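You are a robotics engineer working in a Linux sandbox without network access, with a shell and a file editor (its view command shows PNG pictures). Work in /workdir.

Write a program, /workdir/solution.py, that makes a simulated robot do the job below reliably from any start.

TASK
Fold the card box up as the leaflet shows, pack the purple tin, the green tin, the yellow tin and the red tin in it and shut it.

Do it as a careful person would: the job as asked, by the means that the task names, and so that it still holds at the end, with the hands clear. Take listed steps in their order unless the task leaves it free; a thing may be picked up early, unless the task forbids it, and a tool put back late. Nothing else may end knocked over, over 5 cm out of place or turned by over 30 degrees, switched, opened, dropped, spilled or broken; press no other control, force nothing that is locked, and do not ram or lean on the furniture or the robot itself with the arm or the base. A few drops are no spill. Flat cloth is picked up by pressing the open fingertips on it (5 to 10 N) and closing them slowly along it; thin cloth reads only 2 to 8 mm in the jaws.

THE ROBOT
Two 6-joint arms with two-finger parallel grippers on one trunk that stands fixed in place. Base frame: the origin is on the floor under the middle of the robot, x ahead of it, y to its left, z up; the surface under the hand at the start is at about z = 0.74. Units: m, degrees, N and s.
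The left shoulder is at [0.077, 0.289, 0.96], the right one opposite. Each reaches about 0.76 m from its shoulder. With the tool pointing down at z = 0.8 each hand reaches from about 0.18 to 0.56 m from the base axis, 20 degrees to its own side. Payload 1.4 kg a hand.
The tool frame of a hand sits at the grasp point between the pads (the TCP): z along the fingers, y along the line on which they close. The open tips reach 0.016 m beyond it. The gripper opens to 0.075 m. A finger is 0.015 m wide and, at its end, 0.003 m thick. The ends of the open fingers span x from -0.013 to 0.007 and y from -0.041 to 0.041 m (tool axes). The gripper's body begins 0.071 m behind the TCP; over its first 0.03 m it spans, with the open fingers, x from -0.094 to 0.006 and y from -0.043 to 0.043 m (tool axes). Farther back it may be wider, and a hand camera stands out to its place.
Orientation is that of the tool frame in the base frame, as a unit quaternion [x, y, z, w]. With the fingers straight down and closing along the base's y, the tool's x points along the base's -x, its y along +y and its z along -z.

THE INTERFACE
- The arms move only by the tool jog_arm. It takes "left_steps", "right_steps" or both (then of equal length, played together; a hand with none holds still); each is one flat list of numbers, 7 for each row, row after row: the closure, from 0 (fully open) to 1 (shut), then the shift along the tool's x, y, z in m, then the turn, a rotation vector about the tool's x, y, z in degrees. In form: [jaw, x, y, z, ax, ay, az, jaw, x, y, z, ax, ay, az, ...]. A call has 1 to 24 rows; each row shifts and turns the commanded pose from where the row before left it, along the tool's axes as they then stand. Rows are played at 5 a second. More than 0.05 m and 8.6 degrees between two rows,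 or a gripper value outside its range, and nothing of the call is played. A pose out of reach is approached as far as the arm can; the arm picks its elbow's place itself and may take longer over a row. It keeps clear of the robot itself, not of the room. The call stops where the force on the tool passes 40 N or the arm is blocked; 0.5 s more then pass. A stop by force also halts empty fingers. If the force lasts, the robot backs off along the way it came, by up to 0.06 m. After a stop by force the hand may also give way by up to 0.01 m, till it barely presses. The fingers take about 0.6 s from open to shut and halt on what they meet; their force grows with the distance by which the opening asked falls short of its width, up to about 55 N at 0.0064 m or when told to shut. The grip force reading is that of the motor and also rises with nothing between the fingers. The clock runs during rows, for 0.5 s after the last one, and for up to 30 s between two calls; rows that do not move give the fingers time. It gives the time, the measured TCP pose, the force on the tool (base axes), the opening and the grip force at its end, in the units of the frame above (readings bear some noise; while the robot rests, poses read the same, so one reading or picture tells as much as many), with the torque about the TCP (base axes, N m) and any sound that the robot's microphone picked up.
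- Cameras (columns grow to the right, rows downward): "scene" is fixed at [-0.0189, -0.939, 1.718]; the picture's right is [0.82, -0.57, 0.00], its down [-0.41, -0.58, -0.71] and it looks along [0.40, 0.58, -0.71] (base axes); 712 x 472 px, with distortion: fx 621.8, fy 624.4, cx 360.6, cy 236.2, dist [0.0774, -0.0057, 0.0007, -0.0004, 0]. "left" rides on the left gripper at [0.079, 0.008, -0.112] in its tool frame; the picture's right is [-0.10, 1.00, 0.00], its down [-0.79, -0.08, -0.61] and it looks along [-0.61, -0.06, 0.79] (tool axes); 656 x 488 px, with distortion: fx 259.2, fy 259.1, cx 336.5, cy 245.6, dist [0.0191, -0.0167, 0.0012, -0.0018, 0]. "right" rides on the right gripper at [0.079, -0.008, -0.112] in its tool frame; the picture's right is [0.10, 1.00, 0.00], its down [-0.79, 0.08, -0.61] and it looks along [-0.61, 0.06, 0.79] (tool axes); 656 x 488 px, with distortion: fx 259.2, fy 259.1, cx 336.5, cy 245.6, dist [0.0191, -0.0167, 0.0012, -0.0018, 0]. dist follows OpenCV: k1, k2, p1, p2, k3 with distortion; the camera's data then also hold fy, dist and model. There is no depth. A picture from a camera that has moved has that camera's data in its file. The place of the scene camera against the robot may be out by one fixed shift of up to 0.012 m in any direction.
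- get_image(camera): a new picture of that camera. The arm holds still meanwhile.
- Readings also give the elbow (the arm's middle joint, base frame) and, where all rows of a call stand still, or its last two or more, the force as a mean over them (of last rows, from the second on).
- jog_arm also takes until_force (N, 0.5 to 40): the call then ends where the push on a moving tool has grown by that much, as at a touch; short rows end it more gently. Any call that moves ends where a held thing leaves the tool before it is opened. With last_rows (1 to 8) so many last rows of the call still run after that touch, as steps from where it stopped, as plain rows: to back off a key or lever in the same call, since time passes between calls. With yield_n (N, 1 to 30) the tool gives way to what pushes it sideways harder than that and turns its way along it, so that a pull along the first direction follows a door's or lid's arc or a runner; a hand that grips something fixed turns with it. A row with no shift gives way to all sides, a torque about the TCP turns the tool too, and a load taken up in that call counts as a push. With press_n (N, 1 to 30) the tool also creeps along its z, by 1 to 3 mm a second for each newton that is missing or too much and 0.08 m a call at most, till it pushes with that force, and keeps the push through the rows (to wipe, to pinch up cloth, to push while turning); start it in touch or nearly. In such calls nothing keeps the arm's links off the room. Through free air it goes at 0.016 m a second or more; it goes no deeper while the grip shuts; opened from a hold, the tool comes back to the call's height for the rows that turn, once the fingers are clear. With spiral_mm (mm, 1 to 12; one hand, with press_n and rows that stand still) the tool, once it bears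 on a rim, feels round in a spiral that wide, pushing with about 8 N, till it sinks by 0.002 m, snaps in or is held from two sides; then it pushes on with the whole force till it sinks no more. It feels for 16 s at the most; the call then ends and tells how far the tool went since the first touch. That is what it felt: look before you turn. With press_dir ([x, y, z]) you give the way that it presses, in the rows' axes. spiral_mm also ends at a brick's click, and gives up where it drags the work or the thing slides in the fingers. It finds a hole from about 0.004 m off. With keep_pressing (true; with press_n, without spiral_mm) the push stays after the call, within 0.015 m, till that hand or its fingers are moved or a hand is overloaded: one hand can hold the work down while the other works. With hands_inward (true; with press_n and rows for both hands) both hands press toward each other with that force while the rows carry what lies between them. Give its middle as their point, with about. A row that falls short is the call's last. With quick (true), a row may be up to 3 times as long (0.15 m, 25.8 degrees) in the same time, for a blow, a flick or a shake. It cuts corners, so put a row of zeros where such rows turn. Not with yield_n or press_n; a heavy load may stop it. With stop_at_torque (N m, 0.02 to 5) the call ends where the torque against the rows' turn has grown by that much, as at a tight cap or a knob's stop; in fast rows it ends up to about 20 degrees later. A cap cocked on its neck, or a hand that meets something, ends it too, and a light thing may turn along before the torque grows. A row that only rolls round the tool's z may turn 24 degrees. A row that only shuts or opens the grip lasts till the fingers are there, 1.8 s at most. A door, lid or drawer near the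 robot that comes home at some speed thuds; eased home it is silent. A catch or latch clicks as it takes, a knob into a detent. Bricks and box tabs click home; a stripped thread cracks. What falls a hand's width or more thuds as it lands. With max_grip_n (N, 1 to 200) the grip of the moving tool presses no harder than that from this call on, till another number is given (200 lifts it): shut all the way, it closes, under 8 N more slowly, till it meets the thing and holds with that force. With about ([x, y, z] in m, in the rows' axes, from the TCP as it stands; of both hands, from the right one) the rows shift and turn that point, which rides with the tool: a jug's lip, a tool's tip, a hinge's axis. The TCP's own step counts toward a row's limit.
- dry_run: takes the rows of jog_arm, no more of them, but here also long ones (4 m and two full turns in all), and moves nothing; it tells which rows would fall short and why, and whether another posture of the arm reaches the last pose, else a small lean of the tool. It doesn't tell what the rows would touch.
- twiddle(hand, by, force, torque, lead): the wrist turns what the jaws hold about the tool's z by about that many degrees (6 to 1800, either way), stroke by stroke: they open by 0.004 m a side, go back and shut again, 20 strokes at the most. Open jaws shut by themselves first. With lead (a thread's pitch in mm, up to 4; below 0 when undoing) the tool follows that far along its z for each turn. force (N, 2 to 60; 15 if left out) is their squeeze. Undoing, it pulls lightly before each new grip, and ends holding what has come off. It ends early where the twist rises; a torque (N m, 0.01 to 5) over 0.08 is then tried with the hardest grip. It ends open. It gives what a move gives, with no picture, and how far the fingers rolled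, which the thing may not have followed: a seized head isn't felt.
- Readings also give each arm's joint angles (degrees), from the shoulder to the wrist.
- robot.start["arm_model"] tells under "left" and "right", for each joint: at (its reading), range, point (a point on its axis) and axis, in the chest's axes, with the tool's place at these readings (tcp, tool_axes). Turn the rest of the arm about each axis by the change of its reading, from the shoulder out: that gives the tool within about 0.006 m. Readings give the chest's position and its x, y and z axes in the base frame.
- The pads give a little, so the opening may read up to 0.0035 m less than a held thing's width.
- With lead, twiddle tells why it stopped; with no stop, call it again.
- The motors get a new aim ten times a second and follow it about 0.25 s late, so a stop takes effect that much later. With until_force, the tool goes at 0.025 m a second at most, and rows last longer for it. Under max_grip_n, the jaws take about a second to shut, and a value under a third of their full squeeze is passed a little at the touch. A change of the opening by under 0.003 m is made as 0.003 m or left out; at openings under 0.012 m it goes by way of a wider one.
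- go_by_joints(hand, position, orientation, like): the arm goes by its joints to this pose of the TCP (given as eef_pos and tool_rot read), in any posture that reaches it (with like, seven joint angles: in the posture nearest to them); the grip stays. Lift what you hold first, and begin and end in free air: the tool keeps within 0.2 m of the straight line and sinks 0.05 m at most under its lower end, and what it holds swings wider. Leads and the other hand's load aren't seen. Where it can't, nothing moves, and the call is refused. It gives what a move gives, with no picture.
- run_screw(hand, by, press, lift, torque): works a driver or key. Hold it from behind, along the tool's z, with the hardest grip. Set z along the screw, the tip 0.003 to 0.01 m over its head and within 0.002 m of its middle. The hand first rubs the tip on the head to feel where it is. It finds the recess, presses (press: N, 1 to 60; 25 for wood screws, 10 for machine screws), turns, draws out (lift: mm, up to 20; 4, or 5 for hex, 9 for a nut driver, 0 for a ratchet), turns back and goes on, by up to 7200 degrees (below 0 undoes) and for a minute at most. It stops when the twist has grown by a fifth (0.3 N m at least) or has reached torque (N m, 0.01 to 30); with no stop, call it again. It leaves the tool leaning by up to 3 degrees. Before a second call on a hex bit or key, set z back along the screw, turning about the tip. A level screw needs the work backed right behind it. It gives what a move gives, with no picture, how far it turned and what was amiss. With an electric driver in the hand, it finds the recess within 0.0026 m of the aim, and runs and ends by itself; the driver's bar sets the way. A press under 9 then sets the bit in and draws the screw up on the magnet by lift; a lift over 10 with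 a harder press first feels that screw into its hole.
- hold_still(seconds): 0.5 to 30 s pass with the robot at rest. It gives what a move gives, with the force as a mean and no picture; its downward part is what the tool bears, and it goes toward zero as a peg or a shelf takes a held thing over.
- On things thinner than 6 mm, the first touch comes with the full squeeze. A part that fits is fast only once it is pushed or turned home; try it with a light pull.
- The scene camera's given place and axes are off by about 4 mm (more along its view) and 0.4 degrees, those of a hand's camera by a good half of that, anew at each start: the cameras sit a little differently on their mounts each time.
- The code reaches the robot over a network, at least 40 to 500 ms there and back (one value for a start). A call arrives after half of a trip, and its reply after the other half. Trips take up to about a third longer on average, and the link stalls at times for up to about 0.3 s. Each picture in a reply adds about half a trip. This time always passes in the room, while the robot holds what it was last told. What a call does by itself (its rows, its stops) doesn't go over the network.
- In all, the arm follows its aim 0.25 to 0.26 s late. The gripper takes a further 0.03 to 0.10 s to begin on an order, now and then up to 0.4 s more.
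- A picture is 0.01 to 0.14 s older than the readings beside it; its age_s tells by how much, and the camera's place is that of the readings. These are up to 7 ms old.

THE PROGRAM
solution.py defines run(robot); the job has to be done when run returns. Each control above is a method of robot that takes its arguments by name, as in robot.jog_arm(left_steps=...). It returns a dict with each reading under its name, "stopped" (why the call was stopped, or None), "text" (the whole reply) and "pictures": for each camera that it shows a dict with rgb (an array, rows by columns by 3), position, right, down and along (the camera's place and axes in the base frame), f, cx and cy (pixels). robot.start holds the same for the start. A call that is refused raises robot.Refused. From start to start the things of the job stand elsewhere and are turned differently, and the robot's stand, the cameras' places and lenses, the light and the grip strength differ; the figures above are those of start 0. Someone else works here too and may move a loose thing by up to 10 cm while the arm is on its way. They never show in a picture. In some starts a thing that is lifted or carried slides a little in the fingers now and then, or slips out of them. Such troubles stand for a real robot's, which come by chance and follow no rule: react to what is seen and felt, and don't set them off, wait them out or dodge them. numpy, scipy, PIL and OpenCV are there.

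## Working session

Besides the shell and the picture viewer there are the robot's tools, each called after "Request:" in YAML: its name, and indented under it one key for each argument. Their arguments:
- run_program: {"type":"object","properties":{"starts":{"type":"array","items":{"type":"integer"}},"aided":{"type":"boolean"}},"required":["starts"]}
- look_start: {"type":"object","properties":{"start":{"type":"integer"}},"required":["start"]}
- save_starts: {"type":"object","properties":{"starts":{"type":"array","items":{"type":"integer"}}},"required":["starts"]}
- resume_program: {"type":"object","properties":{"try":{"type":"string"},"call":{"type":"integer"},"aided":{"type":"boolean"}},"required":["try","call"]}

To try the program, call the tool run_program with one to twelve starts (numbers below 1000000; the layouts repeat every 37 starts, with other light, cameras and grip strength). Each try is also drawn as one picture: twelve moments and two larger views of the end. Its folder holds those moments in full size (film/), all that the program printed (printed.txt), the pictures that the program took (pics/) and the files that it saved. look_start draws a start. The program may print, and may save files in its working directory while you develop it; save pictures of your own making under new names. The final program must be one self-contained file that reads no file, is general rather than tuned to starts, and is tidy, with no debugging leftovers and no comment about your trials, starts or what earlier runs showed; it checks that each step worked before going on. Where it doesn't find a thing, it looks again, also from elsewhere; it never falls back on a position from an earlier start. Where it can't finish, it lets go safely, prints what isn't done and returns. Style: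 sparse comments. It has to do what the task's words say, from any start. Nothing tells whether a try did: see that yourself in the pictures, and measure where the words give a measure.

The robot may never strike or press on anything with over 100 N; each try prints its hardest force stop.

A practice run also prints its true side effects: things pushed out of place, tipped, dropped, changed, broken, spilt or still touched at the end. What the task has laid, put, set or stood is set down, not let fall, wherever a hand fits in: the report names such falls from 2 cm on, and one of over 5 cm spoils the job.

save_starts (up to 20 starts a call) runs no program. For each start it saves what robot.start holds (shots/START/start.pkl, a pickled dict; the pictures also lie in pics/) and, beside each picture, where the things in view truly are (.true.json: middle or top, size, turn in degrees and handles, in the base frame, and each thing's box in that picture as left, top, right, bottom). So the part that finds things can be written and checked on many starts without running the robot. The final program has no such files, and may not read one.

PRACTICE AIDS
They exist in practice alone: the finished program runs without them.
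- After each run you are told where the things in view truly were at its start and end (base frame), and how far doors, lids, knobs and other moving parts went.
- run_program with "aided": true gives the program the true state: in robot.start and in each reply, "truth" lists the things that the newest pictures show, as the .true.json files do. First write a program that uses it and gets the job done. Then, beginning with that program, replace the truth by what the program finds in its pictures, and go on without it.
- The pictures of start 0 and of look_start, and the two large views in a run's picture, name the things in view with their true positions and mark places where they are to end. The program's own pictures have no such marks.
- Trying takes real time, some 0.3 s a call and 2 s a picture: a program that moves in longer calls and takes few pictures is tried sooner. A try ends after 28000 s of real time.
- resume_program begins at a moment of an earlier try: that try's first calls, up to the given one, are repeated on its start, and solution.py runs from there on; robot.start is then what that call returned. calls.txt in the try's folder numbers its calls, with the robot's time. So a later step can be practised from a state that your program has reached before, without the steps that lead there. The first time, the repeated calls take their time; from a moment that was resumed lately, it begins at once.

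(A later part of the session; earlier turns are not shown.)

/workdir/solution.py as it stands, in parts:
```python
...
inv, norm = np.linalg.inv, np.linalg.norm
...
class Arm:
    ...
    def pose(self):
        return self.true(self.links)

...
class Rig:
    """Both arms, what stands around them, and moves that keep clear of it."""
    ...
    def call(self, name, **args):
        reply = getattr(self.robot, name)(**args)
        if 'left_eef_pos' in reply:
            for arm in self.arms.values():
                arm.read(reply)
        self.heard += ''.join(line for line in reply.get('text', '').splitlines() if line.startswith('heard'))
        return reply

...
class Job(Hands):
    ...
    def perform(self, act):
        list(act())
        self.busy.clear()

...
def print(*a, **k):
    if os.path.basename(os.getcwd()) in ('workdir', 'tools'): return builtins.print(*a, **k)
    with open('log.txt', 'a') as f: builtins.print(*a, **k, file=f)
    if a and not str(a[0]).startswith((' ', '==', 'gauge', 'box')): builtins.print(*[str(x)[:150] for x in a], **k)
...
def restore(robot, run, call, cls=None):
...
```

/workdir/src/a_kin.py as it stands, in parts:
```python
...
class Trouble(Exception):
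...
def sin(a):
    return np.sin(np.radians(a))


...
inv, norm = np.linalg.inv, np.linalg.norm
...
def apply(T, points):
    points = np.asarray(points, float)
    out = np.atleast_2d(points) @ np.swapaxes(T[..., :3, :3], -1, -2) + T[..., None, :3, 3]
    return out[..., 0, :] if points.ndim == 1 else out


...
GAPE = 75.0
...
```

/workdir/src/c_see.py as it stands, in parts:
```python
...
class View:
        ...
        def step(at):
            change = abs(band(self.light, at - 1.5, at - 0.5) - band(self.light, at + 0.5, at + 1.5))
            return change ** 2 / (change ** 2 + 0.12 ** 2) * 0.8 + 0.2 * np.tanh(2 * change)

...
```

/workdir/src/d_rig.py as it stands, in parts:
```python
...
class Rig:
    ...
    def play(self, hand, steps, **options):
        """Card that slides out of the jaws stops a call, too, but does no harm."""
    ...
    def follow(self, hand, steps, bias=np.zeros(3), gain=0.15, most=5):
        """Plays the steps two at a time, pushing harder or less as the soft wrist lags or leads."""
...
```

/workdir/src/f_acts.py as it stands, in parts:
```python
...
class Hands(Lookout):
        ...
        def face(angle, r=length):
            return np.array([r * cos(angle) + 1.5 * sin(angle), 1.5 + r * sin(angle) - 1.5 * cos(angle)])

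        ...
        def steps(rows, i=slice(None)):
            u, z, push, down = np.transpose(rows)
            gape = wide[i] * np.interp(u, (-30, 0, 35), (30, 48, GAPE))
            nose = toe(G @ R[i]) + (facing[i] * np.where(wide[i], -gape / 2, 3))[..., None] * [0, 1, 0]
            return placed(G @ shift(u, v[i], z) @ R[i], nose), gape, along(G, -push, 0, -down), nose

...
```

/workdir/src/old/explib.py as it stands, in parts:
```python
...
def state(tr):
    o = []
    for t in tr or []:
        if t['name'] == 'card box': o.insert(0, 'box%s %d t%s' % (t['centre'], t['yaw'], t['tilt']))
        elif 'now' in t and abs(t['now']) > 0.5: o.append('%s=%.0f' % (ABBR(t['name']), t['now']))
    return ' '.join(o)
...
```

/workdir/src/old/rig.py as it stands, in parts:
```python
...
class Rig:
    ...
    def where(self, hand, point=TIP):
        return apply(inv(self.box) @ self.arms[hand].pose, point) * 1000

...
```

```bash
cd /workdir; sed -n 232,298p src/f_acts.py
```

```text
        x = 42 * cos(angles) + 1.5 * sin(angles)
        y = 42 * sin(angles) - 1.5 * cos(angles) - np.interp(angles, (70, 100), (5, 0))
        gape = np.maximum(y + np.interp(angles, (118, 142), (25, 2.5)), 14)
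        tilt, swing, cant = grid([30, 36, 42, 50], [-24, -12, 0, 12, 24], [-10, 0, 10])
        point = np.stack(np.broadcast_arrays(-8, -inward * gape / 2, 16), -1)
        poses = placed(H @ shift(x, inward * y, 0) @ rz(swing * np.interp(angles, (60, 130), (1, 0.3))) @ rx(cant) @ ori(180, tilt, 180), point)
        push = np.interp(angles, (rest - 12, rest + 10, max(100, rest + 11), 140), (0, 0.8, 0.8, 0))
        force = along(H, -push * sin(angles), inward * push * cos(angles), 0)
        key = np.arange(0, len(angles), 3)
        conditions = dict(width=gape[key], force=force[key], point=point[key], touch=(name, side), box=box.but({name: np.maximum(angles[key], rest)}))
        cost = abs(tilt - 44) / 30 + abs(swing) / 60 + abs(cant) / 30
        hold = self.holds(OTHER[hand], [-30, 0, 30], [-30, -65, -112] if front else [20, 50], 20)
        i, pose = self.pair(Task(hand, poses[:, key], cost, conditions), hold, 'fold the ' + name)
        yield
        print('  tilt', tilt[i], 'swing', swing[i], 'cant', cant[i])  #d
        fix = self.approach(hand, shift(z=45) @ poses[i, 0], gape[0])
        steps = [Step(*step) for step in zip(fix @ poses[i], gape, force, point)]
        self.hold(OTHER[hand], pose, 20)
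        self.play(hand, [Step(shift(z=20) @ steps[0].pose), steps[0]])
        self.follow(hand, steps + steps[-1:])
        print('  over', self.state(hand))  #d
        back = [step._replace(force=np.zeros(3)) for step, angle in zip(steps, angles) if angle > 70][::-1]
        self.play(hand, back + [Step(shift(z=z) @ back[-1].pose) for z in (0, 20, 45)])
        self.let_go(OTHER[hand])

    def roll_front(self):
        """One finger rolls the front wall up and over the ears, then the other backs it from outside."""
        hand, G = 'left', self.ground('front')
        stage = np.arange(0.75, len(ROLLING) - 0.9, 0.25)
        *angles, tilt, gape, overlap, push, lift = table_of(ROLLING, stage)
        angles = [np.maximum(a, min(self.box.angles[name], most)) for name, a, most in zip(ROLL, angles, (0, 20, 60))]
        edge = apply(inv(G) @ self.box.but(dict(zip(ROLL, angles))).panel('inner'), [0, 194.5, 0])
        heading = np.maximum(sum(angles), 102 - tilt)
        u = edge[:, 0] - overlap * cos(heading) + np.interp(heading, (150, 200), (3, 0)) + 12 * (stage < 1)
        z = np.maximum(edge[:, 2] - overlap * sin(heading), 5)
        v, facing, last, first = grid([-35, -15, 15, 35, 50], [-1, 1], [-45, -34, -24, -15, 0, 15, 30], [-25, -12, 0, 12, 25])
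        R = G @ shift(u, v, z) @ ry(tilt) @ rx(first + (last - first) * np.clip(1 + (stage - stage[-1]) / 1.5, 0, 1)) @ rz(90 * facing) @ DOWN
        point = (facing * gape / 2)[..., None] * [0, 1, 0] + TIP
        poses, force = placed(R, point), along(G, -push, 0, lift)
        key = np.arange(1, len(stage), 4)
        box = self.box.but({name: a[key] for name, a in zip(ROLL, angles)})
        roll = Task(hand, poses[:, key], abs(first) / 60 + abs(last) / 250 + abs(v) / 250,
                    dict(width=gape[key], force=force[key], point=point[:, key], box=box, touch=ROLL + ('base',)))
        # Of the ways that end alike, only the best is tried with the other hand.
        score = self.rate(hand, roll.poses, **roll.conditions)[:, None]
        cost = (roll.cost + 2 * np.clip(1 - score, 0, None) + 99 * (score < 0.05)).reshape(-1, len(set(first.flat)))
        cost = np.where(cost > cost.min(1, keepdims=True), 99, cost).reshape(-1, 1)
        pressing = dict(width=15, force=-np.array([(0, 0, 12), (0, 0, 18), (0, 0, 0)]), touch=ROLL + ('base',), box=box.pick((0, [-1])))
        i, press = self.pair(Task(hand, shift(z=np.array([0, 42, 58])) @ poses[:, -1:], cost, pressing), self.ridge(), 'press the tabs home')
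        same = (v == v[i]) & (facing == facing[i]) & (last == last[i])
        i, pose = self.pair(roll._replace(cost=roll.cost + 99 * ~same), self.holds('right', [-20, 0, 20], [-65, -50, -35], 25), 'fold the front wall')
        yield
        print('  v', v[i], 'facing', facing[i], 'cant', first[i], last[i])  #d
        before = self.box.pose
        poses = self.approach(hand, poses[i, 0] @ shift(z=-35), 0) @ poses[i]
        self.hold('right', pose, 25)
        steps = [Step(*step) for step in zip(poses, gape, force, point[i])]
        self.move(hand, poses[0], pace=12)
        self.heard = ''
        bias = self.follow(hand, steps[:18])
        # Pushed too far in, the wall would swing the ears into the inner wall's way. Pressing them down takes force.
        bias = self.follow(hand, steps[18:32], bias, [0, 0, 0.15])
        self.follow(hand, [step for step in steps[32:] for _ in range(2)], bias, [0, 0, 0.7], 22)
        self.play(hand, [steps[-1]._replace(width=0)] * 5, max_grip_n=14)
        print('  rolled w %.1f' % self.arms[hand].width, self.heard, self.state('right'))  #d
        if not 4 < self.arms[hand].width < 20:
            raise Trouble('the front wall is not between the fingers')
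```

```bash
cd /workdir; cat src/a_kin.py src/b_box.py
```

```text
"""Folds the card box, packs the four tins and shuts the lid. Lengths are in mm, angles in degrees."""
import re
from collections import namedtuple
from contextlib import suppress
from functools import cached_property, partial

import cv2
import numpy as np
from scipy.optimize import least_squares
from scipy.sparse.csgraph import dijkstra
from scipy.spatial.distance import cdist
from scipy.spatial.transform import Rotation

HANDS = ('left', 'right')
OTHER = {'left': 'right', 'right': 'left'}
SIDE = {'left': 1, 'right': -1}
TABLE = 740.0


class Trouble(Exception):
    pass


class Unreachable(Trouble):
    pass


# Poses are 4 x 4 matrices; most of these functions also take stacks of them.

def sin(a):
    return np.sin(np.radians(a))


def cos(a):
    return np.cos(np.radians(a))


def atan(y, x):
    return np.degrees(np.arctan2(y, x))


def shift(x=0.0, y=0.0, z=0.0):
    p = np.stack(np.broadcast_arrays(x, y, z), -1)
    T = np.tile(np.eye(4), p.shape[:-1] + (1, 1))
    T[..., :3, 3] = p
    return T


def turn(i, j, angle):
    T = np.tile(np.eye(4), np.shape(angle) + (1, 1))
    T[..., i, i] = T[..., j, j] = cos(angle)
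    T[..., j, i], T[..., i, j] = sin(angle), -sin(angle)
    return T


def rx(angle):
    return turn(1, 2, angle)


def ry(angle):
    return turn(2, 0, angle)


def rz(angle):
    return turn(0, 1, angle)


inv, norm = np.linalg.inv, np.linalg.norm


def frame(R, p):
    T = shift(*p)
    T[:3, :3] = R
    return T


def twist(v):
    return frame(Rotation.from_rotvec(v[3:], degrees=True).as_matrix(), v[:3])


def untwist(T):
    return np.r_[T[:3, 3], Rotation.from_matrix(T[:3, :3]).as_rotvec(degrees=True)]


def apply(T, points):
    points = np.asarray(points, float)
    out = np.atleast_2d(points) @ np.swapaxes(T[..., :3, :3], -1, -2) + T[..., None, :3, 3]
    return out[..., 0, :] if points.ndim == 1 else out


def flatten(T):
    return shift(T[0, 3], T[1, 3], TABLE) @ rz(yaw_of(T))


def grid(*axes):
    """All combinations of the values, one column for each axis."""
    return [a.reshape(-1, 1) for a in np.meshgrid(*axes, indexing='ij')]


def along(T, *vector):
    return (T[..., :3, :3] @ np.stack(np.broadcast_arrays(*vector), -1)[..., None].astype(float))[..., 0]


def placed(R, point):
    """Poses turned as R that have this point of the tool at R's origin."""
    return R @ shift(*np.moveaxis(-np.asarray(point, float), -1, 0))


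def yaw_of(T):
    return atan(T[..., 1, 0], T[..., 0, 0])


DOWN = ry(180)


def ori(roll=0, tilt=0, toward=0):
    """Fingers down, rolled about the vertical, then the tips leaned by tilt toward a heading."""
    return rz(toward) @ ry(-tilt) @ rz(roll - toward) @ DOWN


# The arms. Joint angles are in the right arm's sense for both.

UPPER, FORE, FORE_BEND, WRIST = 264.0, np.hypot(245, 60), atan(60, 245), 74.0
TOOL = ry(90) @ shift(43.9, 0, 166.3)
# A nearly straight elbow would turn small torques into large forces.
LOWEST = np.array([-147, -87, FORE_BEND + 18, -87, -87, -117])
HIGHEST = np.array([147, 117, 174, 87, 87, 117])
STIFFNESS = np.array([5760.0, 6110, 4890, 244, 244, 192])
STICTION = np.array([0.08, 0.2, 0.1, 0.4, 0.42, 0.5])
FLEX = np.array([0.25, 0.38, 0.38, 0.18, 0.18, 0.05])
GAPE = 75.0
TIP = np.array([0, 0, 16.0])


def shoulder(hand):
    return shift(60, 300 * SIDE[hand], 960)


def chain(hand, q):
    """The frame of each joint, and the tool's."""
    q = np.moveaxis(q, -1, 0)
    frames = [shoulder(hand) @ rz(q[0])]
    for link in (shift(20) @ ry(q[1]), shift(z=UPPER) @ ry(q[2]), shift(-60, 0, 245) @ ry(q[3] - 90),
                 shift(WRIST) @ rz(-q[4]), rx(q[5]), TOOL):
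        frames.append(frames[-1] @ link)
    return frames


def fk(hand, q):
    return chain(hand, q)[-1]


def ik(hand, T):
    """Joint angles for a tool pose, and how far the wrist is within full stretch."""
    hub = inv(shoulder(hand)) @ T @ inv(TOOL)
    x, y, z = np.moveaxis(hub[..., :3, 3], -1, 0)
    yaw = atan(y, x)
    M = rz(-yaw) @ hub
    pitch = (atan(-M[..., 2, 0], M[..., 0, 0]) + 90) % 360 - 90
    swing = -np.degrees(np.arcsin(np.clip(M[..., 1, 0], -1, 1)))
    M = rz(swing) @ ry(-pitch) @ M
    r, z = np.hypot(x, y) - 20 - WRIST * cos(pitch), z + WRIST * sin(pitch)
    bend = np.degrees(np.arccos(np.clip((r * r + z * z - UPPER ** 2 - FORE ** 2) / (2 * UPPER * FORE), -1, 1)))
    lift, elbow = atan(r, z) - atan(FORE * sin(bend), UPPER + FORE * cos(bend)), bend + FORE_BEND
    q = np.stack([yaw, lift, elbow, pitch + 90 - lift - elbow, swing, atan(M[..., 2, 1], M[..., 1, 1])], -1)
    return q, UPPER + FORE - np.hypot(r, z)


def compliance(hand, q, point):
    """How far each joint yields for each newton along x, y and z at a point of the tool."""
    frames = chain(hand, q)
    place = (frames[-1] @ shift(*np.moveaxis(point, -1, 0)))[..., :3, 3]
    levers = [sign * np.cross(F[..., :3, axis], place - F[..., :3, 3])
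              for F, axis, sign in zip(frames, (2, 1, 1, 1, 2, 0), (1, 1, 1, 1, -1, 1))]
    return np.stack(levers, -2) / STIFFNESS[:, None]


def tool_pose(reply, hand):
    return frame(Rotation.from_quat(reply[hand + '_tool_rot']).as_matrix(), np.multiply(reply[hand + '_eef_pos'], 1000))


def camera_pose(picture):
    u, _, v = np.linalg.svd(np.array([picture['right'], picture['down'], picture['along']], float).T)
    return frame(u @ v, np.multiply(picture['position'], 1000))


# A hand as balls: x, y, z, radius, and with which finger (-1, 0, 1) the ball moves.
FINGER = [(14, 1.8, (5, -1, -6)), (8, 2.5, (4.5, -4, -12)), (0, 3.2, (4, -7, -18)), (-9, 4.5, (2.5, -12, -26)),
          (-20, 6, (1, -12, -24, -36)), (-33, 8.5, (-1.5, -18, -34, -50)), (-52, 12, (-5, -28, -51, -74))]
BALLS = np.array([(x, s * r, z, r, s) for z, r, xs in FINGER for x in xs for s in (-1, 1)]
                 + [(x, y, -72 if y else -85, 14, 0) for x in (-7, -44, -81) for y in (-30, 0, 30)]
                 + [(-44, 0, z, 31, 0) for z in (-105, -135, -166)] + [(79, 0, -125, 22, 0), (35, 0, -115, 18, 0)])
# The robot's own check for collisions takes the gripper, the wrist and the elbow to be larger than they are: link, x, y, z, radius.
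PADDING = [(6, x, y, -67, 10) for x in (-5, -85) for y in (-52, 52)] + [(3, 80, 0, 72, 33), (3, 0, 0, 0, 53), (2, -50, 0, 15, 70)]
RADII = np.r_[BALLS[:, 3], [42] * 3, [40] * 7, [ball[4] for ball in PADDING]]
REAL = np.arange(len(RADII)) < len(RADII) - len(PADDING)
FROM_TIP = np.r_[norm(BALLS[:, [0, 2]] - TIP[[0, 2]], axis=1), [200] * 10, [90] * 4, [200] * 3]
BULKY = (RADII > 8) | np.r_[np.isin(BALLS[:, 0], (-4, -24)), [False] * 17]
ON_FINGER = np.r_[BALLS[:, 4] != 0, [False] * 17]


def balls(hand, q, width):
    frames = chain(hand, q)
    tool = frames[-1]
    spread = (np.asarray(width)[..., None] / 2 * BALLS[:, 4])[..., None] * tool[..., None, :3, 1]
    wrist = apply(frames[3], [(WRIST, 0, 50), (35, 0, 50), (0, 0, 0)])
    fore = apply(frames[2], [(-60, 0, z) for z in (200, 150, 100, 50)] + [(0, 0, 0)])
    upper = apply(frames[1], [(0, 0, 200), (0, 0, 130)])
    padding = [apply(frames[link], [centre]) for link, *centre, _ in PADDING]
    return np.concatenate([apply(tool, BALLS[:, :3]) + spread, wrist, fore, upper, *padding], -2)


# The blank lying flat: origin under the middle of the base, y toward the front wall, card from z = 0 to 3.

Panel = namedtuple('Panel', 'parent hinge heading outline')
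CARD, WALL, TIN_RADIUS, TIN_HEIGHT, LEAFLET_LEAN = 3.0, 86.5, 27.5, 20.0, 19.0


def mirrored(half):
    return half + [(-x, y) for x, y in reversed(half)]


def blank():
    panels = {
        'base': Panel(None, (0, 0), 0, mirrored([(86.5, -86.5), (86.5, 86.5)])),
        'front': Panel('base', (0, 86.5), 90, mirrored([(88, 86.5), (88, 137.5)])),
        'top': Panel('front', (0, 137.5), 90, mirrored([(83, 137.5), (83, 144.4)])),
        'inner': Panel('top', (0, 144.4), 90, mirrored([(82, 144.4), (80.5, 194.5)])),
        'back': Panel('base', (0, -86.5), -90, mirrored([(88, -137.7), (88, -86.5)])),
        'lid': Panel('back', (0, -137.7), -90, mirrored([(81.7, -301), (81.7, -137.7)])),
        'tuck': Panel('lid', (0, -301), -90, mirrored([(65, -344.5), (76, -301)]))}
    ear = [(89.5, 83.2), (135.7, 83.2), (135.7, 124), (125.5, 143.4), (89.5, 143.4)]
    wing = [(81.7, -294.5), (124.3, -279.5), (124.3, -191), (120, -183), (113, -170), (104, -159), (93, -149), (81.7, -144)]
    for s, end in ((-1, 'near '), (1, 'far ')):
        heading = 90 - 90 * s
        for name, parent, hinge, out, outline in (
                ('side', 'base', (86.5, 0), heading, [(86.5, -83.5), (137.7, -83.5), (137.7, 83.5), (86.5, 83.5)]),
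                ('front ear', end + 'side', (112.6, 83.2), 90, ear),
                ('back ear', end + 'side', (112.6, -83.2), -90, [(x, -y) for x, y in reversed(ear)]),
                ('wing', 'lid', (81.7, -235), heading, wing)):
            panels[end + name] = Panel(parent, (s * hinge[0], hinge[1]), out, [(s * x, y) for x, y in outline[::s]])
    return panels


PANELS = blank()
CREASES = {name: shift(*p.hinge, CARD / 2) @ rz(p.heading) for name, p in PANELS.items()}
LENGTHS = {name: apply(inv(CREASES[name]), np.c_[p.outline, np.zeros(len(p.outline))])[:, 0].max() for name, p in PANELS.items()}
Solid = namedtuple('Solid', 'pose half rounding')


def family(*names):
    """These panels and all that hang on them."""
    children = [name for name, panel in PANELS.items() if panel.parent in names]
    return names + (family(*children) if children else ())


class Box:
    def __init__(self, pose, angles=None):
        self.pose = pose
        self.angles = {name: 0.0 for name in PANELS} | (angles or {})

    def but(self, angles):
        return Box(self.pose, self.angles | angles)

    def pick(self, index):
        """Of angles that differ between ways and along them, the indexed part."""
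        return Box(self.pose, {name: np.atleast_2d(a)[index if len(np.atleast_2d(a)) > 1 else (slice(None),) + index[1:]] if np.ndim(a) else a
                               for name, a in self.angles.items()})

    def panel(self, name):
        """Takes a panel's points from the flat blank to where they are now."""
        if name is None:
            return self.pose
        return self.crease(name) @ ry(-np.asarray(self.angles[name])) @ inv(CREASES[name])

    def crease(self, name):
        """On the crease: x outward in the plane of the panel it hangs on, z to the side that it folds to."""
        return self.panel(PANELS[name].parent) @ CREASES[name]

    def solids(self):
        out = {}
        for name, panel in PANELS.items():
            low, high = np.min(panel.outline, 0), np.max(panel.outline, 0)
            out[name] = Solid(self.panel(name) @ shift(*(low + high) / 2, CARD / 2), np.r_[high - low, CARD] / 2, 0)
        return out


def distance(solid, points):
    d = np.abs(apply(inv(solid.pose), points)) - solid.half
    across = np.hypot(np.maximum(d[..., 0], 0), np.maximum(d[..., 1], 0)) - solid.rounding
    return np.hypot(np.maximum(across, 0), np.maximum(d[..., 2], 0)) + np.minimum(np.maximum(across, d[..., 2]), 0)


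def tin_solid(place):
    return Solid(shift(*place[:2], place[2] + TIN_HEIGHT / 2), np.array([0, 0, TIN_HEIGHT / 2]), TIN_RADIUS)


def leaflet_solid(foot):
    return Solid(foot @ ry(LEAFLET_LEAN) @ shift(40, 0, 140), np.array([40, 230, 141]), 0)


def wall_solid(y):
    """Keeps the arm from what stands beyond the table's right end."""
    return Solid(shift(370, y - 200, 1000), np.array([600, 200, 500]), 0)


BOARD, BOARD_EDGE = Solid(shift(0, 0, 858), np.array([165, 480, 40]), 0), (156, 860)
FIXTURES = {'table': Solid(shift(400, 0, TABLE - 100), np.array([2000, 2000, 100]), 0), 'board': BOARD._replace(half=BOARD.half - [20, 0, 0])}
```

```bash
cd /workdir; cat src/e_eyes.py; cat tools/plan.py; cat tools/br.sh tools/mk.sh tools/final.sh; cat tmp/full.py
```

```text
# The way, in the tool's axes, in which the camera has a clear view past the fingers.
GAZE = np.array([-0.235, 0, 0.972])
RAW_CAMERA, CAMERA, PLACE = [10] * 3 + [2.5] * 3, [2] * 3 + [0.5] * 3, [5, 5, 2]
Sighting = namedtuple('Sighting', 'hand q box weight place lens')


def worth(fit):
    return fit.matched.sum() - 0.4 * fit.seen.sum() if sound(fit, 15) else 0


def offset(A, B):
    """How far the blank's outline lies apart in these two poses."""
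    return norm(apply(A, RIM) - apply(B, RIM), axis=1).mean()


class Lookout(Rig):
    """Finds the things, calibrates the arms on the flat blank and keeps track of the box."""

    def __init__(self, robot):
        super().__init__(robot)
        self.sightings, self.places, self.top, self.doing = [], [], None, 'find the things'

    def view(self, hand, q=None, lens=None):
        arm, other = self.arms[hand], self.arms[OTHER[hand]]
        q = arm.links if q is None else q
        return View(lens or arm.lens, arm.camera(q), np.vstack([arm.balls(q, arm.width), other.balls(other.links, other.width)]), self.top)

    def picture(self, hand):
        return self.view(hand, lens=self.call('get_image', camera=hand)['pictures'][hand])

    def sights(self, hand, targets, distances):
        """Joint angles in easy reach at which the hand's camera has one of the targets in plain view."""
        arm = self.arms[hand]
        index, roll, tilt, toward, far = (a[:, 0] for a in grid(range(len(targets)), range(-180, 180, 30), [12, 30, 45], range(0, 360, 45), distances))
        poses = placed(shift(*np.array(targets)[index].T) @ ori(roll, tilt, toward), arm.mount[:3, 3] + far[:, None] * GAZE)
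        score = self.rate(hand, poses[:, None], GAPE, rise=0)
        return arm.solve(poses[(score > 0.9) & (apply(poses, TIP)[:, 2] > TABLE + 45)])[0]

    def find_blank(self):
        guess = shift(390, -100, TABLE)
        for attempt in range(4):
            views = {hand: self.picture(hand) for hand in HANDS}
            places = [locate([view], box_shape(Box(guess), view), guess, (200, 260, 45), (15, 5))[0] for view in views.values()]
            fits = [fit_box(view, Box(place), RAW_CAMERA + [0] * 3, {}) for view, place in zip(views.values(), places)]
            best = np.argmax([fit.matched.sum() * sound(fit, 1) if fit else 0 for fit in fits])
            if sound(fits[best], 85):
                self.box, self.places = Box(places[best]), [places[best]]
                for hand in (HANDS[best], HANDS[1 - best]):
                    self.calibrate(hand, views[hand].lens)
                return
            for hand, arm in self.arms.items():
                self.move(hand, shift(z=20) @ arm.goal @ rz(20 * (-1) ** attempt * (attempt + 1) * SIDE[hand]))
        raise Trouble('found no flat box')

    def survey(self):
        """Looks at the blank in postures as unlike as may be."""
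        x, y = self.box.pose[:2, 3]
        self.fixtures.update(leaflet=leaflet_solid(shift(x + 130, y, TABLE)), wall=wall_solid(min(y - 350, -450)))
        for hand in ('right', 'left'):
            arm, taken = self.arms[hand], len(self.sightings)
            targets = apply(self.box.pose, [(0, y + 70 * SIDE[hand], 0) for y in (-70, 30)])
            options = self.sights(hand, targets, [230, 310])
            tried, scale = [arm.q], np.array([2, 2, 2, 1, 1, 0.6])
            while len(self.sightings) < taken + 7 and len(tried) < 12 and len(options):
                i = np.argmax(cdist(options * scale, tried * scale).min(1))
                q, options = options[i], np.delete(options, i, 0)
                view = self.view(hand, q)
                if view.outline(self.box, view.pose).seen.sum() > 90:
                    tried.append(q)
                    with suppress(Trouble):
                        self.go(hand, arm.true(q))
                        self.calibrate(hand, self.picture(hand).lens)
            if len(self.sightings) < taken + 4:
                raise Trouble(f'the {hand} camera lost the flat box')

    def look_around(self):
        """Finds the leaflet, the table's edges and the tins."""
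        x, y = self.box.pose[:2, 3]
        views = [View(s.lens, self.arms[s.hand].camera(s.q), self.arms[s.hand].balls(s.q, GAPE)) for s in self.sightings]
        for hand in HANDS:
            with suppress(Trouble):
                self.park(hand)
        scene = self.call('get_image', camera='scene')['pictures']['scene']
        wide = views + [View(scene, camera_pose(scene), np.vstack([arm.balls(arm.q, arm.width) for arm in self.arms.values()]))]
        foot = self.seek('leaflet', wide, leaflet_shape(), shift(x + 200, y, TABLE), (120, 180, 12), (10, 3))
        # The table reaches at least as far as the blank.
        blank = apply(self.box.pose, RIM)
        edges = []
        for heading, least in ((180, x - 130), (-90, blank[:, 1].min() + 20), (90, blank[:, 1].max() + 40)):
            axis = heading % 180 // 90
            guess = shift(*((least, y) if axis == 0 else (x, least)), TABLE) @ rz(heading) @ shift(80)
            pose, score = locate(wide, edge_shape(150 if axis else 280), guess, (130 * (1 - axis), 130 * axis, 0))
            print('  edge', heading, pose[:2, 3].round(), '%.2f' % score)  #d
            edges.append(pose[axis, 3] if score > 0.15 else least)
        self.top = np.array([edges[:2], (foot[0, 3], edges[2])])
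        self.fixtures.update(leaflet=leaflet_solid(foot), wall=wall_solid(edges[1] - 20))
        views += self.glance(np.array([foot[0, 3] - 130, edges[2] - 70, TABLE]))
        for colour in HUES:
            self.find_tin(colour, views)

    def calibrate(self, hand, lens):
        arm = self.arms[hand]
        view = self.view(hand, lens=lens)
        fit = fit_box(view, self.box, RAW_CAMERA + [0] * 3, {})
        if not sound(fit, 70):
            place = locate([view], box_shape(self.box, view), self.box.pose, (130, 130, 30))[0]
            fit = fit_box(view, Box(place), RAW_CAMERA + [0] * 3, {})
            if not sound(fit, 70):
                return
            if norm((place - self.box.pose)[:2, 3]) > 25:
                self.box = Box(place)
                self.places.append(place)
        weight = np.linalg.cholesky(inv(fit.covariance[:6, :6] + np.diag([1.0] * 3 + [0.17 ** 2] * 3))).T
        self.sightings.append(Sighting(hand, arm.q.copy(), inv(fit.camera) @ fit.box.pose, weight, len(self.places) - 1, lens))

        def unpack(z):
            return dict(zip(HANDS, z[:36].reshape(2, 18))), np.array(self.places) @ shift(z[36::3], z[37::3]) @ rz(z[38::3])

        def residual(z):
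            cal, places = unpack(z)
            misses = [s.weight @ untwist(s.box @ inv(places[s.place]) @ self.arms[s.hand].camera(s.q, cal[s.hand])) for s in self.sightings]
            return np.concatenate([z[:36] / np.tile(CAL_SPREAD, 2)] + misses)

        guess = np.concatenate([self.arms[h].cal for h in HANDS] + [np.zeros(3 * len(self.places))])
        z = least_squares(residual, guess, loss='soft_l1', f_scale=2.0, x_scale=np.r_[CAL_SPREAD, CAL_SPREAD, [5, 5, 1] * len(self.places)], max_nfev=8).x
        print('  cal', hand, fit.matched.sum(), fit.seen.sum(), untwist(inv(view.pose) @ fit.camera).round(1), 'rms %.2f' % residual(z)[36:].std())  #d
        cal, places = unpack(z)
        self.box.pose, self.places = places[-1], list(places)
        for arm in self.arms.values():
            arm.cal = cal[arm.hand]

    def glance(self, target):
        """A picture of a place from as steep above as may be, if there is one to be had."""
        hand = 'left' if target[1] > -80 else 'right'
        arm, options = self.arms[hand], self.sights(hand, [target], [260, 330])
        if len(options) == 0:
            return []
        steepness = -unit(target - arm.camera(options)[:, :3, 3])[:, 2]
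        try:
            self.go(hand, arm.true(options[np.argmax(steepness - norm(options - arm.q, axis=1) / 1000)]), GAPE)
        except Trouble:
            self.withdraw()
        return [self.picture(hand)]

    def seek(self, what, views, shape, guess, spans, steps=(10, 3), likely=()):
        """Finds a thing in the pictures at hand, or else in new ones from elsewhere."""
        views = list(views)
        around = guess[:3, 3] + np.r_[spans[:2], 0] * [(0, 0.7, 0), (-0.3, 0, 0), (0, -0.6, 0), (0.4, 0.6, 0), (-0.5, 0.6, 0), (0.4, -0.2, 0)]
        for target in [None, *likely, *around]:
            views += [] if target is None else self.glance(target)
            pose, score = locate(views, shape, guess, spans, steps) if views else (guess, 0)
            print('  seek', what, pose[:2, 3].round(), '%.2f' % score)  #d
            if score > 0.15:
                return pose
        raise Trouble('found no ' + what)

    def find_tin(self, colour, views=(), likely=()):
        spans = np.r_[(self.top[1] - self.top[0]) / 2 + [30, 60], 0]
        guess = shift(*self.top.mean(0) + [30, 0], TABLE)
        self.tins[colour] = self.seek(colour + ' tin', views, tin_shape(colour), guess, spans, (7, 3), likely)[:3, 3]

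    def on_table(self, points, margin):
        return ((points[..., :2] > self.top[0] + margin) & (points[..., :2] < self.top[1] + [99, -margin])).all(-1)

    def doubts(self, loose=()):
        bent = [name for name, angle in self.box.angles.items() if angle or (name.endswith('ear') and self.box.angles[PANELS[name].parent] > 40)]
        return {name: 3 for name in bent + ['lid'] * ('back' in bent)} | {name: 4 for name in loose}

    def accept(self, fit):
        least = {name: -40 if name.endswith('ear') else 0 for name in PANELS} | (dict(back=0.5, lid=-5) if self.box.angles['back'] else {})
        self.box = Box(fit.box.pose, {name: max(float(angle), least[name]) for name, angle in fit.box.angles.items()})

    def refit(self, view, doubts, without=()):
        """Fits the box where it was, or where it has been moved to."""
        best = fit_box(view, self.box, CAMERA + PLACE, doubts, without)
        if sound(best, 25, share=0.76):
            return best
        wide = fit_box(view, self.box, CAMERA + [18, 18, 4], doubts, without)
        for pose in [locate([view], box_shape(self.box, view), self.box.pose, (130, 130, 30))[0]] + ([wide.box.pose] if wide else []):
            fit = fit_box(view, Box(pose, self.box.angles), CAMERA + PLACE, doubts, without)
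            if worth(fit) > 1.1 * worth(best) + 4:
                best = fit
        return best

    def look(self, hand):
        """Looks at the box from where the hand is about to work. Gives the move that sets planned poses right."""
        view = self.picture(hand)
        fit = self.refit(view, self.doubts())
        self.record('look', hand, view, fit)  #d
        if not sound(fit, 15):
            if fit and fit.matched.sum() < 0.4 * fit.seen.sum() > 16:
                raise Trouble('the box does not look as it did')
            return np.eye(4)
        if offset(self.box.pose, fit.box.pose) > 14:
            self.box.pose = fit.box.pose
            raise Trouble('the box has been moved')
        error = view.pose @ inv(fit.camera) @ fit.box.pose @ inv(self.box.pose)
        tip = apply(self.arms[hand].pose, TIP) - [0, 0, 25]
        self.box.pose = fit.box.pose
        return placed(shift(*apply(error, tip)) @ rz(yaw_of(error)), tip)

    def vantage(self, names, tried):
        """The hand and posture from which these creases and the box's place would be measured best."""
        wanted = moved_by(names) if names else moved_by(['base'])
        target = rim_points(panel_poses(self.box, np.eye(4)))[0][wanted].mean(0)
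        target += 0.25 * (self.box.pose[:3, 3] - target)
        doubts, rated = self.doubts(names) | {name: 30 for name in names}, []
        spread = np.r_[CAMERA, PLACE, list(doubts.values())]
        for hand, arm in self.arms.items():
            options = self.sights(hand, [target], [210, 280])
            for q in np.random.default_rng(len(tried)).permutation(options)[:22]:
                view = self.view(hand, q)
                outline = view.outline(self.box, view.pose)
                J = slopes(view, self.box, view.pose, list(doubts), np.zeros(len(spread)), outline)
                weight = np.where(outline.on_table, 0.3, np.where(CUT & (outline.cut > 1.5), 0.2, 0.02))[outline.seen]
                left = np.sqrt(np.diag(inv(J.T @ (J * weight[:, None]) + np.diag(spread ** -2.0))))
                cost = sum(left[9 + list(doubts).index(name)] for name in names) / max(len(names), 1) + left[6:9].sum() / 3
                cost += 20 / (1 + np.sum(outline.seen & wanted & CUT)) + 200 / (1 + outline.seen.sum()) + norm(q - arm.q) / 250
                cost += 3 * np.clip(1 - np.median(outline.slant[wanted]) / 0.35, 0, 1) * bool(names)
                rated.append((cost + 5 * sum(norm(view.pose[:3, 3] - eye) < 100 for eye in tried), hand, q))
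        if not rated:
            raise Trouble('found no place to look from')
        return min(rated, key=lambda option: option[0])[1:]

    def inspect(self, *scans):
        """Measures the box's place and some creases. Each scan gives rows of angles that these might have."""
        names, tried, fits = [name for angles in scans for name in angles], [], []

        def alike(a, b, angle):
            return offset(a.pose, b.pose) < 12 and all(abs(a.angles[name] - b.angles[name]) < angle for name in names)

        for _ in range(6):
            hand, q = self.vantage(names, tried)
            tried.append(self.arms[hand].camera(q)[:3, 3])
            try:
                self.go(hand, self.arms[hand].true(q))
            except Trouble:
                self.withdraw()
                continue
            view = self.picture(hand)
            fit = self.measure(view, scans)
            self.record('inspect', hand, view, fit, scans)  #d
            if sound(fit, 30) and all(sound(fit, 6, moved_by(angles), 0.4) for angles in scans):
                # What is faint or unlooked for has to be seen twice.
                plain = all(sound(fit, 6, moved_by(angles), 0.62) for angles in scans) and alike(fit.box, self.box, 13)
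                agreeing = [earlier for earlier in fits if alike(fit.box, earlier.box, 7)]
                if plain or agreeing:
                    return self.accept(fit)
                fits.append(fit)
        if not fits:
            raise Trouble('could not make out the box')
        self.accept(max(fits, key=worth))

    def measure(self, view, scans):
        names = [name for angles in scans for name in angles]
        steady = {name: doubt for name, doubt in self.doubts().items() if name not in names}
        fit, expected = self.refit(view, steady, names), fit_box(view, self.box, CAMERA + PLACE, self.doubts(names))
        if not sound(fit, 20):
            return expected
        box = fit.box
        for i, angles in enumerate(scans):
            box = box.but(scan(view, box, fit.camera, angles, [name for later in scans[i + 1:] for name in later]))
        fit = fit_box(view, box, CAMERA + PLACE, self.doubts(names))
        return max(fit, expected, key=worth)
"""Kinematic mock: python3 tools/plan.py [-v] starts..."""
exec(open('/workdir/tools/lib.py').read())
ROOM=pickle.load(open('/workdir/tmp/leaflets.pkl','rb'))
import builtins,traceback
class Dry(Job):
    talk=False
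    def __init__(g,s):
        st,B=startdata(s); Job.__init__(g,type('R',(),{'start':st,'Refused':KeyError})); L,(near,left,right)=ROOM[s]; T=truth(s); g.log=[]
        G=shift(-11,-5); g.box=Box(G@B)
        if s==26: L=shift(642,-75,TABLE)
        left=round((left-22)/50)*50+22 if s not in(26,24,19) else right+745; near=near if near>100 else 120 if s==12 else 170
        g.top=np.array([(near,left-745),(L[0,3],left)])+G[:2,3]; g.fixtures.update(leaflet=leaflet_solid(G@L),wall=wall_solid(left-770))
        g.tins={c:apply(G,np.array(T[c+' tin']['centre'])*1000-[0,0,10]) for c in HUES}; g.block={h:0 for h in HANDS}; g.worst={}; g.heard=''; g.rows=0
        for h in HANDS:
            a=g.arms[h]; a.q=a.aim=a.solve(shift(280,330*SIDE[h],960)@DOWN)[0]; a.command=fk(h,a.q)
    def call(g,*a,**k): return {}
    def play(g,hand,steps,**k):
        if not steps: return
        a=g.arms[hand]; fn=[f.name for f in traceback.extract_stack()]; act=[n for n in fn if n in('pry','sweep','fold_ear','roll_front','latch','fold_back','press_flat','carry','bring','shut','inspect','withdraw')][-1:]
        if 'max_grip_n' in k: g.block[hand]=0 if k['max_grip_n']>100 else dict(pry=65,bring=54,carry=4).get(act[0],9)
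        qs=[];ls=[];ws=[]
        for s in steps:
            g.rows+=len(list(a.rows(s))); q=a.solve(s.pose)[0]; qs.append(q); ls.append(a.loaded(q,s.force,s.point)); a.width=max(a.gape,g.block[hand]); ws.append(a.width)
        a.q=a.aim+FLEX*(compliance(hand,a.aim,s.point)@s.force); a.force=s.force*1.0
        qs,ls,ws=map(np.array,(qs,ls,ws)); c=a.balls(qs,ws)
        m=dict(reach=min(reach(qs).min(),reach(ls).min()),trunk=off_trunk(hand,ls,ws).min(),arm=g.room(hand,np.stack([c,balls(hand,ls,ws)],1)[...,BULKY,:]).min())
        for n,solid in (g.fixtures|{n:tin_solid(p) for n,p in g.tins.items()}).items():
            if n not in('table','board'): m[n]=(np.where(REAL,distance(solid,c)-RADII,99).min()-2)/10
        for n,v in m.items():
            key=(act[0] if act else '')+('/go' if 'travel' in fn else '')+':'+n+hand[0].upper()
            if v<min(0,g.worst.get(key,0)): g.worst[key]=v
        if act==['roll_front']: g.heard+='click click'
    def land(g,hand,pose,point=None): g.move(hand,shift(z=-3)@pose); g.move(hand,pose); return 0
    def look(g,hand): return np.eye(4)
    def inspect(g,*scans):
        A=g.box.angles
        for n in [n for s in scans for n in s][:1]:
            if A[n]>20 and n in('near side','far side','inner','tuck','near wing','far wing'): A[n]=85 if 'side' in n else 96 if 'wing' in n else 46 if n=='inner' else 60
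        hand,q=g.vantage([n for s in scans for n in s],[])
        try: g.go(hand,g.arms[hand].true(q))
        except Trouble as t: g.log.append('I!')
    def spot(g,hand,colour,place): return place
    def find_tin(g,colour,**k): raise Trouble('lost tin')
    def checkpoint(g,n):
        if g.worst: g.log.append('{%s %s}'%(code(n),' '.join('%s%.1f'%kv for kv in g.worst.items()))); g.worst={}
    def planned(g,what,score,cost,text):
        if getattr(g,'quiet',0): return
        if score<0.3 or cost>1.6: g.log.append(code(what)+('!' if score<0.05 else ':%.1f'%score+('c%.1f'%cost if cost>1 else '')))
        if g.talk: builtins.print('  plan',what,'%.2f cost %.2f'%(score,cost),text)
    def perform(g,act):
        f=getattr(act,'func',None); Job.perform(g,act)
        if f==g.carry: g.log.append('->%.0f,%.0f,%.0f'%(*g.box.pose[:2,3],yaw_of(g.box.pose)))
        if f==g.fetch: g.log.append('F%s%.0f,%.0f'%(act.args[0][0],*g.tins[act.args[0]][:2]))
def code(what):
    w=what.split(); return ('p' if w[0]=='start' else '')+''.join(x[0] for x in w[2:]).upper()
if __name__=='__main__':
    args=sys.argv[1:]; Dry.talk='-v' in args
    if not Dry.talk: print=lambda *a,**k:(g.log.append('[%s]'%a[0][-45:]) if ': ' in str(a[0]) else None)
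    else: Dry.explain=0.3
    for s in [int(a) for a in args if a!='-v']:
        g=Dry(s); t=time.process_time(); B=g.box.pose
        try:
            for step in g.steps(): step()
        except Trouble as e: g.log.append('FAILED '+g.doing)
        builtins.print('%2d %3.0f %4.0f %3.0f lf%3.0f %3.0fs |'%(s,B[0,3],B[1,3],yaw_of(B),g.top[1,0]-B[0,3],time.process_time()-t),' '.join(g.log),flush=True)
#!/bin/bash
# tools/br.sh RUN: one line per act
grep -v "^  cal \|^  seek\|^  edge\|checkpoint\|^  astray\|^  lag\|^   lag\|^  plan\|^  v \|^  tilt\|^  hold\|^  land\|^  roll \|^  why\|^  held\|^  ready\|^  push \|^  off\|^  down l\|^gauge\|^ slid" /workdir/runs/$1/log.txt | sed 's/  */ /g; s/\[ /[/g; s/\. / /g; s/\.\]/]/g; s/== fold the/==/; s/inspect/I/; s/ fix \[[^]]*\]//; s/ d([^)]*)~\?//; s/ left / l /; s/ right / r /' | grep -v "^ look #" | sed -n "/${2:-.}/,\$p" | cut -c1-${3:-95} | awk '/^==/ {printf "\n%s", $0; next} {printf " |%s", $0}'; echo
#!/bin/bash
cd /workdir; cat src/[a-w]_*.py src/x_dev.py "$@" > solution.py; python3 -m py_compile solution.py
#!/bin/bash
cd /workdir; cat src/[a-w]_*.py src/y_run.py | grep -v '#d$' > solution.py; python3 -m py_compile solution.py; wc -l solution.py
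def run(robot):
    g = begin(robot); carry_on(g)
    for hand in HANDS:
        with suppress(Trouble): g.park(hand)
    print('  end', g.state('scene'), {_short(k): round(v) for k, v in getattr(g, 'ta', {}).items()})
```

```bash
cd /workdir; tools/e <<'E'
cut('d','    def follow(self','    def withdraw','''    def follow(self, hand, steps, bias=np.zeros(3), gain=0.15, most=5, patience=0):
        """Plays the steps two at a time, pushing harder or less as the soft wrist lags or leads."""
        arm = self.arms[hand]
        for k in range(0, len(steps), 2):
            two = steps[k:k + 2]
            for part in [two] + [two[-1:]] * patience:
                self.play(hand, [step._replace(force=step.force + bias) for step in part + part[-1:]])
                lag = apply(part[-1].pose, part[-1].point) - apply(arm.pose, part[-1].point)
                bias = np.clip(bias + gain * lag, -most, most)
                self.trace(hand, k, part[-1], lag)  #d
                if norm(lag) < 7:
                    break
            if norm(lag) > 20:
                raise Trouble(f'the {hand} hand is held up')
        return bias

''')
sub('f',"self.box.angles[name], 0.6 * length,","self.box.angles[name], 0.7 * length,")
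sub('f',"low = np.clip(face(rest)[1] - 16, 2, high)","low = np.clip(face(rest)[1] - 11, 2, high)")
sub('f',"UPRIGHT = [-15, -8, -3, 3, 10]","UPRIGHT = [-15, -28, -8, -3, 3, 10]")
sub('f',"        cost = (cant / 40) ** 2 + abs(lean - leans[0]) / 60 - 0.15 * wide + 9 * wide * (np.minimum(low - GAPE * sin(lean), way[-1, 1] - 30 * sin(lean)) < 6)",
"""        stubs = np.minimum(low - GAPE * sin(lean), way[-1, 1] - 30 * sin(lean)) < 6
        cost = (cant / 40) ** 2 + abs(lean - leans[0]) / 60 + np.where(wide, 99 * stubs - 0.15, 0.4 * (lean > -20))""")
sub('f',"bias = self.follow(hand, there[5:] + there[-1:] * 2)","bias = self.follow(hand, there[5:] + there[-1:] * 2, most=8, patience=3)")
E
ls tmp/*.py | tail -30; cat tmp/r.py; ls runs | tail -8; cat runs/103*/log.txt | tail -50
```

```text
tmp/e8.py
tmp/e9.py
tmp/ev.py
tmp/final_101.py
tmp/fitb.py
tmp/fitc.py
tmp/fitd.py
tmp/full.py
tmp/gap.py
tmp/map.py
tmp/moved.py
tmp/pr.py
tmp/prof.py
tmp/q.py
tmp/qs.py
tmp/qs2.py
tmp/qs3.py
tmp/qs4.py
tmp/r.py
tmp/sc.py
tmp/stroke.py
tmp/t.py
tmp/th.py
tmp/top.py
tmp/top2.py
tmp/v1.py
tmp/v2.py
tmp/v3.py
tmp/v4.py
tmp/v5.py
def _trace(g, hand, k, step, lag):
    a = g.arms[hand]; g.call('get_image', camera='scene'); g.call('get_image', camera=OTHER[hand])
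    print('   ', k, g.calls, 'tip', apply(inv(g.box.pose) @ a.pose, step.point).round(1), 'lag', (g.box.pose[:3, :3].T @ lag).round(), (g.box.pose[:3, :3].T @ a.force).round(), 'q', a.q.round(1), 'aim', a.aim.round(1), 'nw', g.ta['near wing'], g.tips())
def run(robot):
    g = restore(robot, '102_start26', 565); Rig.trace = _trace
    try: g.perform(partial(g.sweep, 'near wing', 174))
    except Trouble as t: print(t)
100_start12
100_start3
100_start34
101_start117
102_start12
102_start26
102_start47
103_start26
  plan fold the near wing 1.07 cost 0.87 work 1.50 hold 1.07 gap 1.08
  v [25.] facing [1] lean [-15] cant [0] wide [0]
  look #567 right 62/61 fix [-3.2  0.5 -0.2] d(0 1 0.5) 
  land left -8 F -0.8 -> -7.2 [ 0.9 -5.  -0.2] sag 1.8
  hold left [  27. -191.    5.] tilt 35 [ -3.   2. -24.]
    0 582 tip [-115.1 -259.1   15.4] lag [-5. -1. -1.] [5. 1. 3.] q [  2.8   5.1 159.7  -3.9  -0.6  91.3] aim [  2.5   5.1 159.8  -1.8  -0.8  90.9] nw 36.8 l[  27. -197.    9.] F[ -3.   1. -24.] r[-118. -259.   15.] F[5. 1. 3.]
    2 585 tip [-108.6 -259.9   22.8] lag [-6.  0. -2.] [2. 0. 6.] q [  2.4   3.8 158.   -0.7  -0.9  91.3] aim [  2.5   3.7 158.1   1.2  -0.8  90.9] nw 48.1 l[  27. -197.    9.] F[ -3.   1. -25.] r[-111. -259.   22.] F[2. 0. 6.]
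    4 588 tip [-107.5 -260.    24.7] lag [3. 0. 1.] [ 6. -1.  0.] q [  2.5   4.3 155.5   3.2  -0.7  90.9] aim [  2.4   4.4 155.5   3.1  -0.9  90.8] nw 51.0 l[  27. -197.    9.] F[ -3.   2. -24.] r[-110. -259.   24.] F[ 6. -1.  0.]
    6 591 tip [-115.8 -260.1   19. ] lag [25.  0.  6.] [12.  1. -6.] q [  2.5   7.1 152.5   7.3  -0.7  90.3] aim [  2.3   7.1 152.4   3.6  -0.9  90.7] nw 41.8 l[  27. -197.    9.] F[ -3.   2. -23.] r[-119. -260.   19.] F[12.  1. -6.]
the right hand is held up
```

```bash
cd /workdir; tools/e <<'E'
sub('f',"        way += [(*face(a, min(0.74","        upright = len(way)\n        way += [(*face(a, min(0.74")
sub('f',"bias = self.follow(hand, there[5:] + there[-1:] * 2, most=8, patience=3)","bias = self.follow(hand, there[5:upright], most=8, patience=3)\n        bias = self.follow(hand, there[upright:] + there[-1:] * 2, np.clip(bias, -5, 5))")
E
cat > tmp/r.py <<'E'
def _trace(g, hand, k, step, lag):
    a = g.arms[hand]; g.call('get_image', camera='scene')
    print('   ', k, g.calls, 'tip', apply(inv(g.box.pose) @ a.pose, step.point).round(1), 'lag', (g.box.pose[:3, :3].T @ lag).round(), (g.box.pose[:3, :3].T @ a.force).round(), 'nw', g.ta['near wing'])
def run(robot):
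    g = restore(robot, '102_start26', 565); Rig.trace = _trace
    try: g.perform(partial(g.sweep, 'near wing', 174))
    except Trouble as t: print(t)
    print(g.state('scene'))
E
tools/mk.sh tmp/r.py; grep -c . solution.py; grep "lag" runs/102_start47/log.txt | head -40
```

```text
1740
   lag right 8 [ 8. -1.  0.] [ 8.  1. -2.]
   lag right 0 [7. 0. 4.] [-8. -1.  0.]
   lag right 2 [6. 0. 5.] [-9. -1.  3.]
   lag right 8 [-7. -0. -1.] [-1.  4.  2.]
   lag left 0 [3. 7. 2.] [-3. -2.  1.]
   lag left 0 [ 3. -1. 11.] [-6.  0.  1.]
   lag left 2 [-1.  6. -5.] [ 1. -2. -2.]
   lag left 0 [-6.  2. -5.] [ 0. -7.  0.]
   lag left 18 [-3.  2. -9.] [  4.  -3. -12.]
   lag right 2 [-7.  2.  0.] [3. 1. 4.]
   lag right 6 [12. -1.  0.] [ 9.  1. -3.]
   lag right 8 [ 7. -1. -0.] [ 9. -0. -2.]
   lag right 10 [ 7. -1.  2.] [ 8. -3. -1.]
   lag left 18 [  3.   5. -10.] [  3.  -3. -11.]
   lag left 2 [-1.  8. -1.] [ 3. -3.  3.]
   lag left 4 [-1.  7.  0.] [-3. -1.  2.]
   lag right 4 [ 1.  3. 10.] [ 1.  1. -2.]
```

Request:
resume_program:
  try: "102_start26"
  call: 565
  aided: true

```text
start 26: the program ran to its end; ended at 997 s after 41 calls; force stops 0; side effects: none; picture: runs/104_start26/film.png
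truly, at the start (base frame, m): card box middle [0.433, -0.105, 0.741], turned 170.0 degrees; purple tin middle [0.311, 0.18, 0.75], turned 64.0 degrees; card box inside top [0.432, -0.106, 0.743], turned 170.0 degrees; green tin middle [0.442, 0.198, 0.75], turned -126.0 degrees; yellow tin middle [0.535, 0.175, 0.75], turned -69.0 degrees; red tin middle [0.613, 0.182, 0.75], turned -93.0 degrees; card box right side middle [0.322, -0.086, 0.741], turned to 0.0 degrees (shut 90.0, open 0.0); card box right back ear middle [0.304, -0.196, 0.741], turned to 0.0 degrees (shut 90.0, open 0.0); card box right front ear middle [0.341, 0.025, 0.741], turned to -0.0 degrees (shut 90.0, open 0.0); card box back wall middle [0.414, -0.215, 0.741], turned to -0.0 degrees (shut 90.0, open 0.0); card box front wall middle [0.451, 0.006, 0.741], turned to -0.0 degrees (shut 90.0, open 0.0); card box wall top middle [0.456, 0.034, 0.741], turned to -0.0 degrees (shut 90.0, open 0.0); card box right lid wing middle [0.295, -0.307, 0.741], turned to 0.0 degrees (shut 90.0, open 0.0); card box inner wall middle [0.461, 0.063, 0.741], turned to -0.0 degrees (shut 90.0, open 0.0); card box left side middle [0.543, -0.123, 0.741], turned to 0.0 degrees (shut 90.0, open 0.0); card box lid middle [0.396, -0.321, 0.741], turned to 0.0 degrees (shut 90.0, open 0.0)
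truly, at the end (base frame, m): card box middle [0.417, 0.014, 0.741], turned -178.0 degrees; purple tin middle [0.311, 0.18, 0.75], turned 64.0 degrees; card box inside top [0.417, 0.012, 0.743], turned -178.0 degrees; green tin middle [0.442, 0.198, 0.75], turned -126.0 degrees; yellow tin middle [0.535, 0.175, 0.75], turned -69.0 degrees; red tin middle [0.613, 0.182, 0.75], turned -93.0 degrees; card box back wall middle [0.42, -0.098, 0.742], turned to 0.6 degrees (shut 90.0, open 0.0); card box lid middle [0.423, -0.205, 0.742], turned to -0.7 degrees (shut 90.0, open 0.0); card box right lid wing middle [0.342, -0.211, 0.762], turned to 94.3 degrees (shut 90.0, open 0.0); card box left back ear middle [0.477, -0.071, 0.767], turned to 84.3 degrees (shut 90.0, open 0.0); card box left lid wing middle [0.525, -0.206, 0.742], turned to 0.1 degrees (shut 90.0, open 0.0); card box right back ear middle [0.361, -0.073, 0.767], turned to 85.7 degrees (shut 90.0, open 0.0); card box lid flap middle [0.426, -0.308, 0.742], turned to 0.7 degrees (shut 90.0, open 0.0); card box left side middle [0.503, 0.016, 0.767], turned to 89.5 degrees (shut 90.0, open 0.0); card box right side middle [0.33, 0.011, 0.767], turned to 89.6 degrees (shut 90.0, open 0.0); card box wall top middle [0.414, 0.097, 0.792], turned to 92.9 degrees (shut 90.0, open 0.0)
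truly, parts that move: card box right side turns from 90 (shut) to 0 (open) degrees: 0 at the start, 0 to 89.6 on the way, 89.6 at the end; card box right back ear turns from 90 (shut) to 0 (open) degrees: 0 at the start, 0 to 85.7 on the way, 85.7 at the end; card box right front ear turns from 90 (shut) to 0 (open) degrees: -0 at the start, -0 to -0 on the way, -0 at the end; card box back wall turns from 90 (shut) to 0 (open) degrees: -0 at the start, -0 to 0.6 on the way, 0.6 at the end; card box front wall turns from 90 (shut) to 0 (open) degrees: -0 at the start, -0 to 89.5 on the way, 89.5 at the end; card box wall top turns from 90 (shut) to 0 (open) degrees: -0 at the start, -0 to 93 on the way, 92.9 at the end; card box right lid wing turns from 90 (shut) to 0 (open) degrees: 0 at the start, 0 to 172 on the way, 94.3 at the end; card box inner wall turns from 90 (shut) to 0 (open) degrees: -0 at the start, -0 to -0 on the way, -0 at the end
d(1 -0 0.8) nw=94
```

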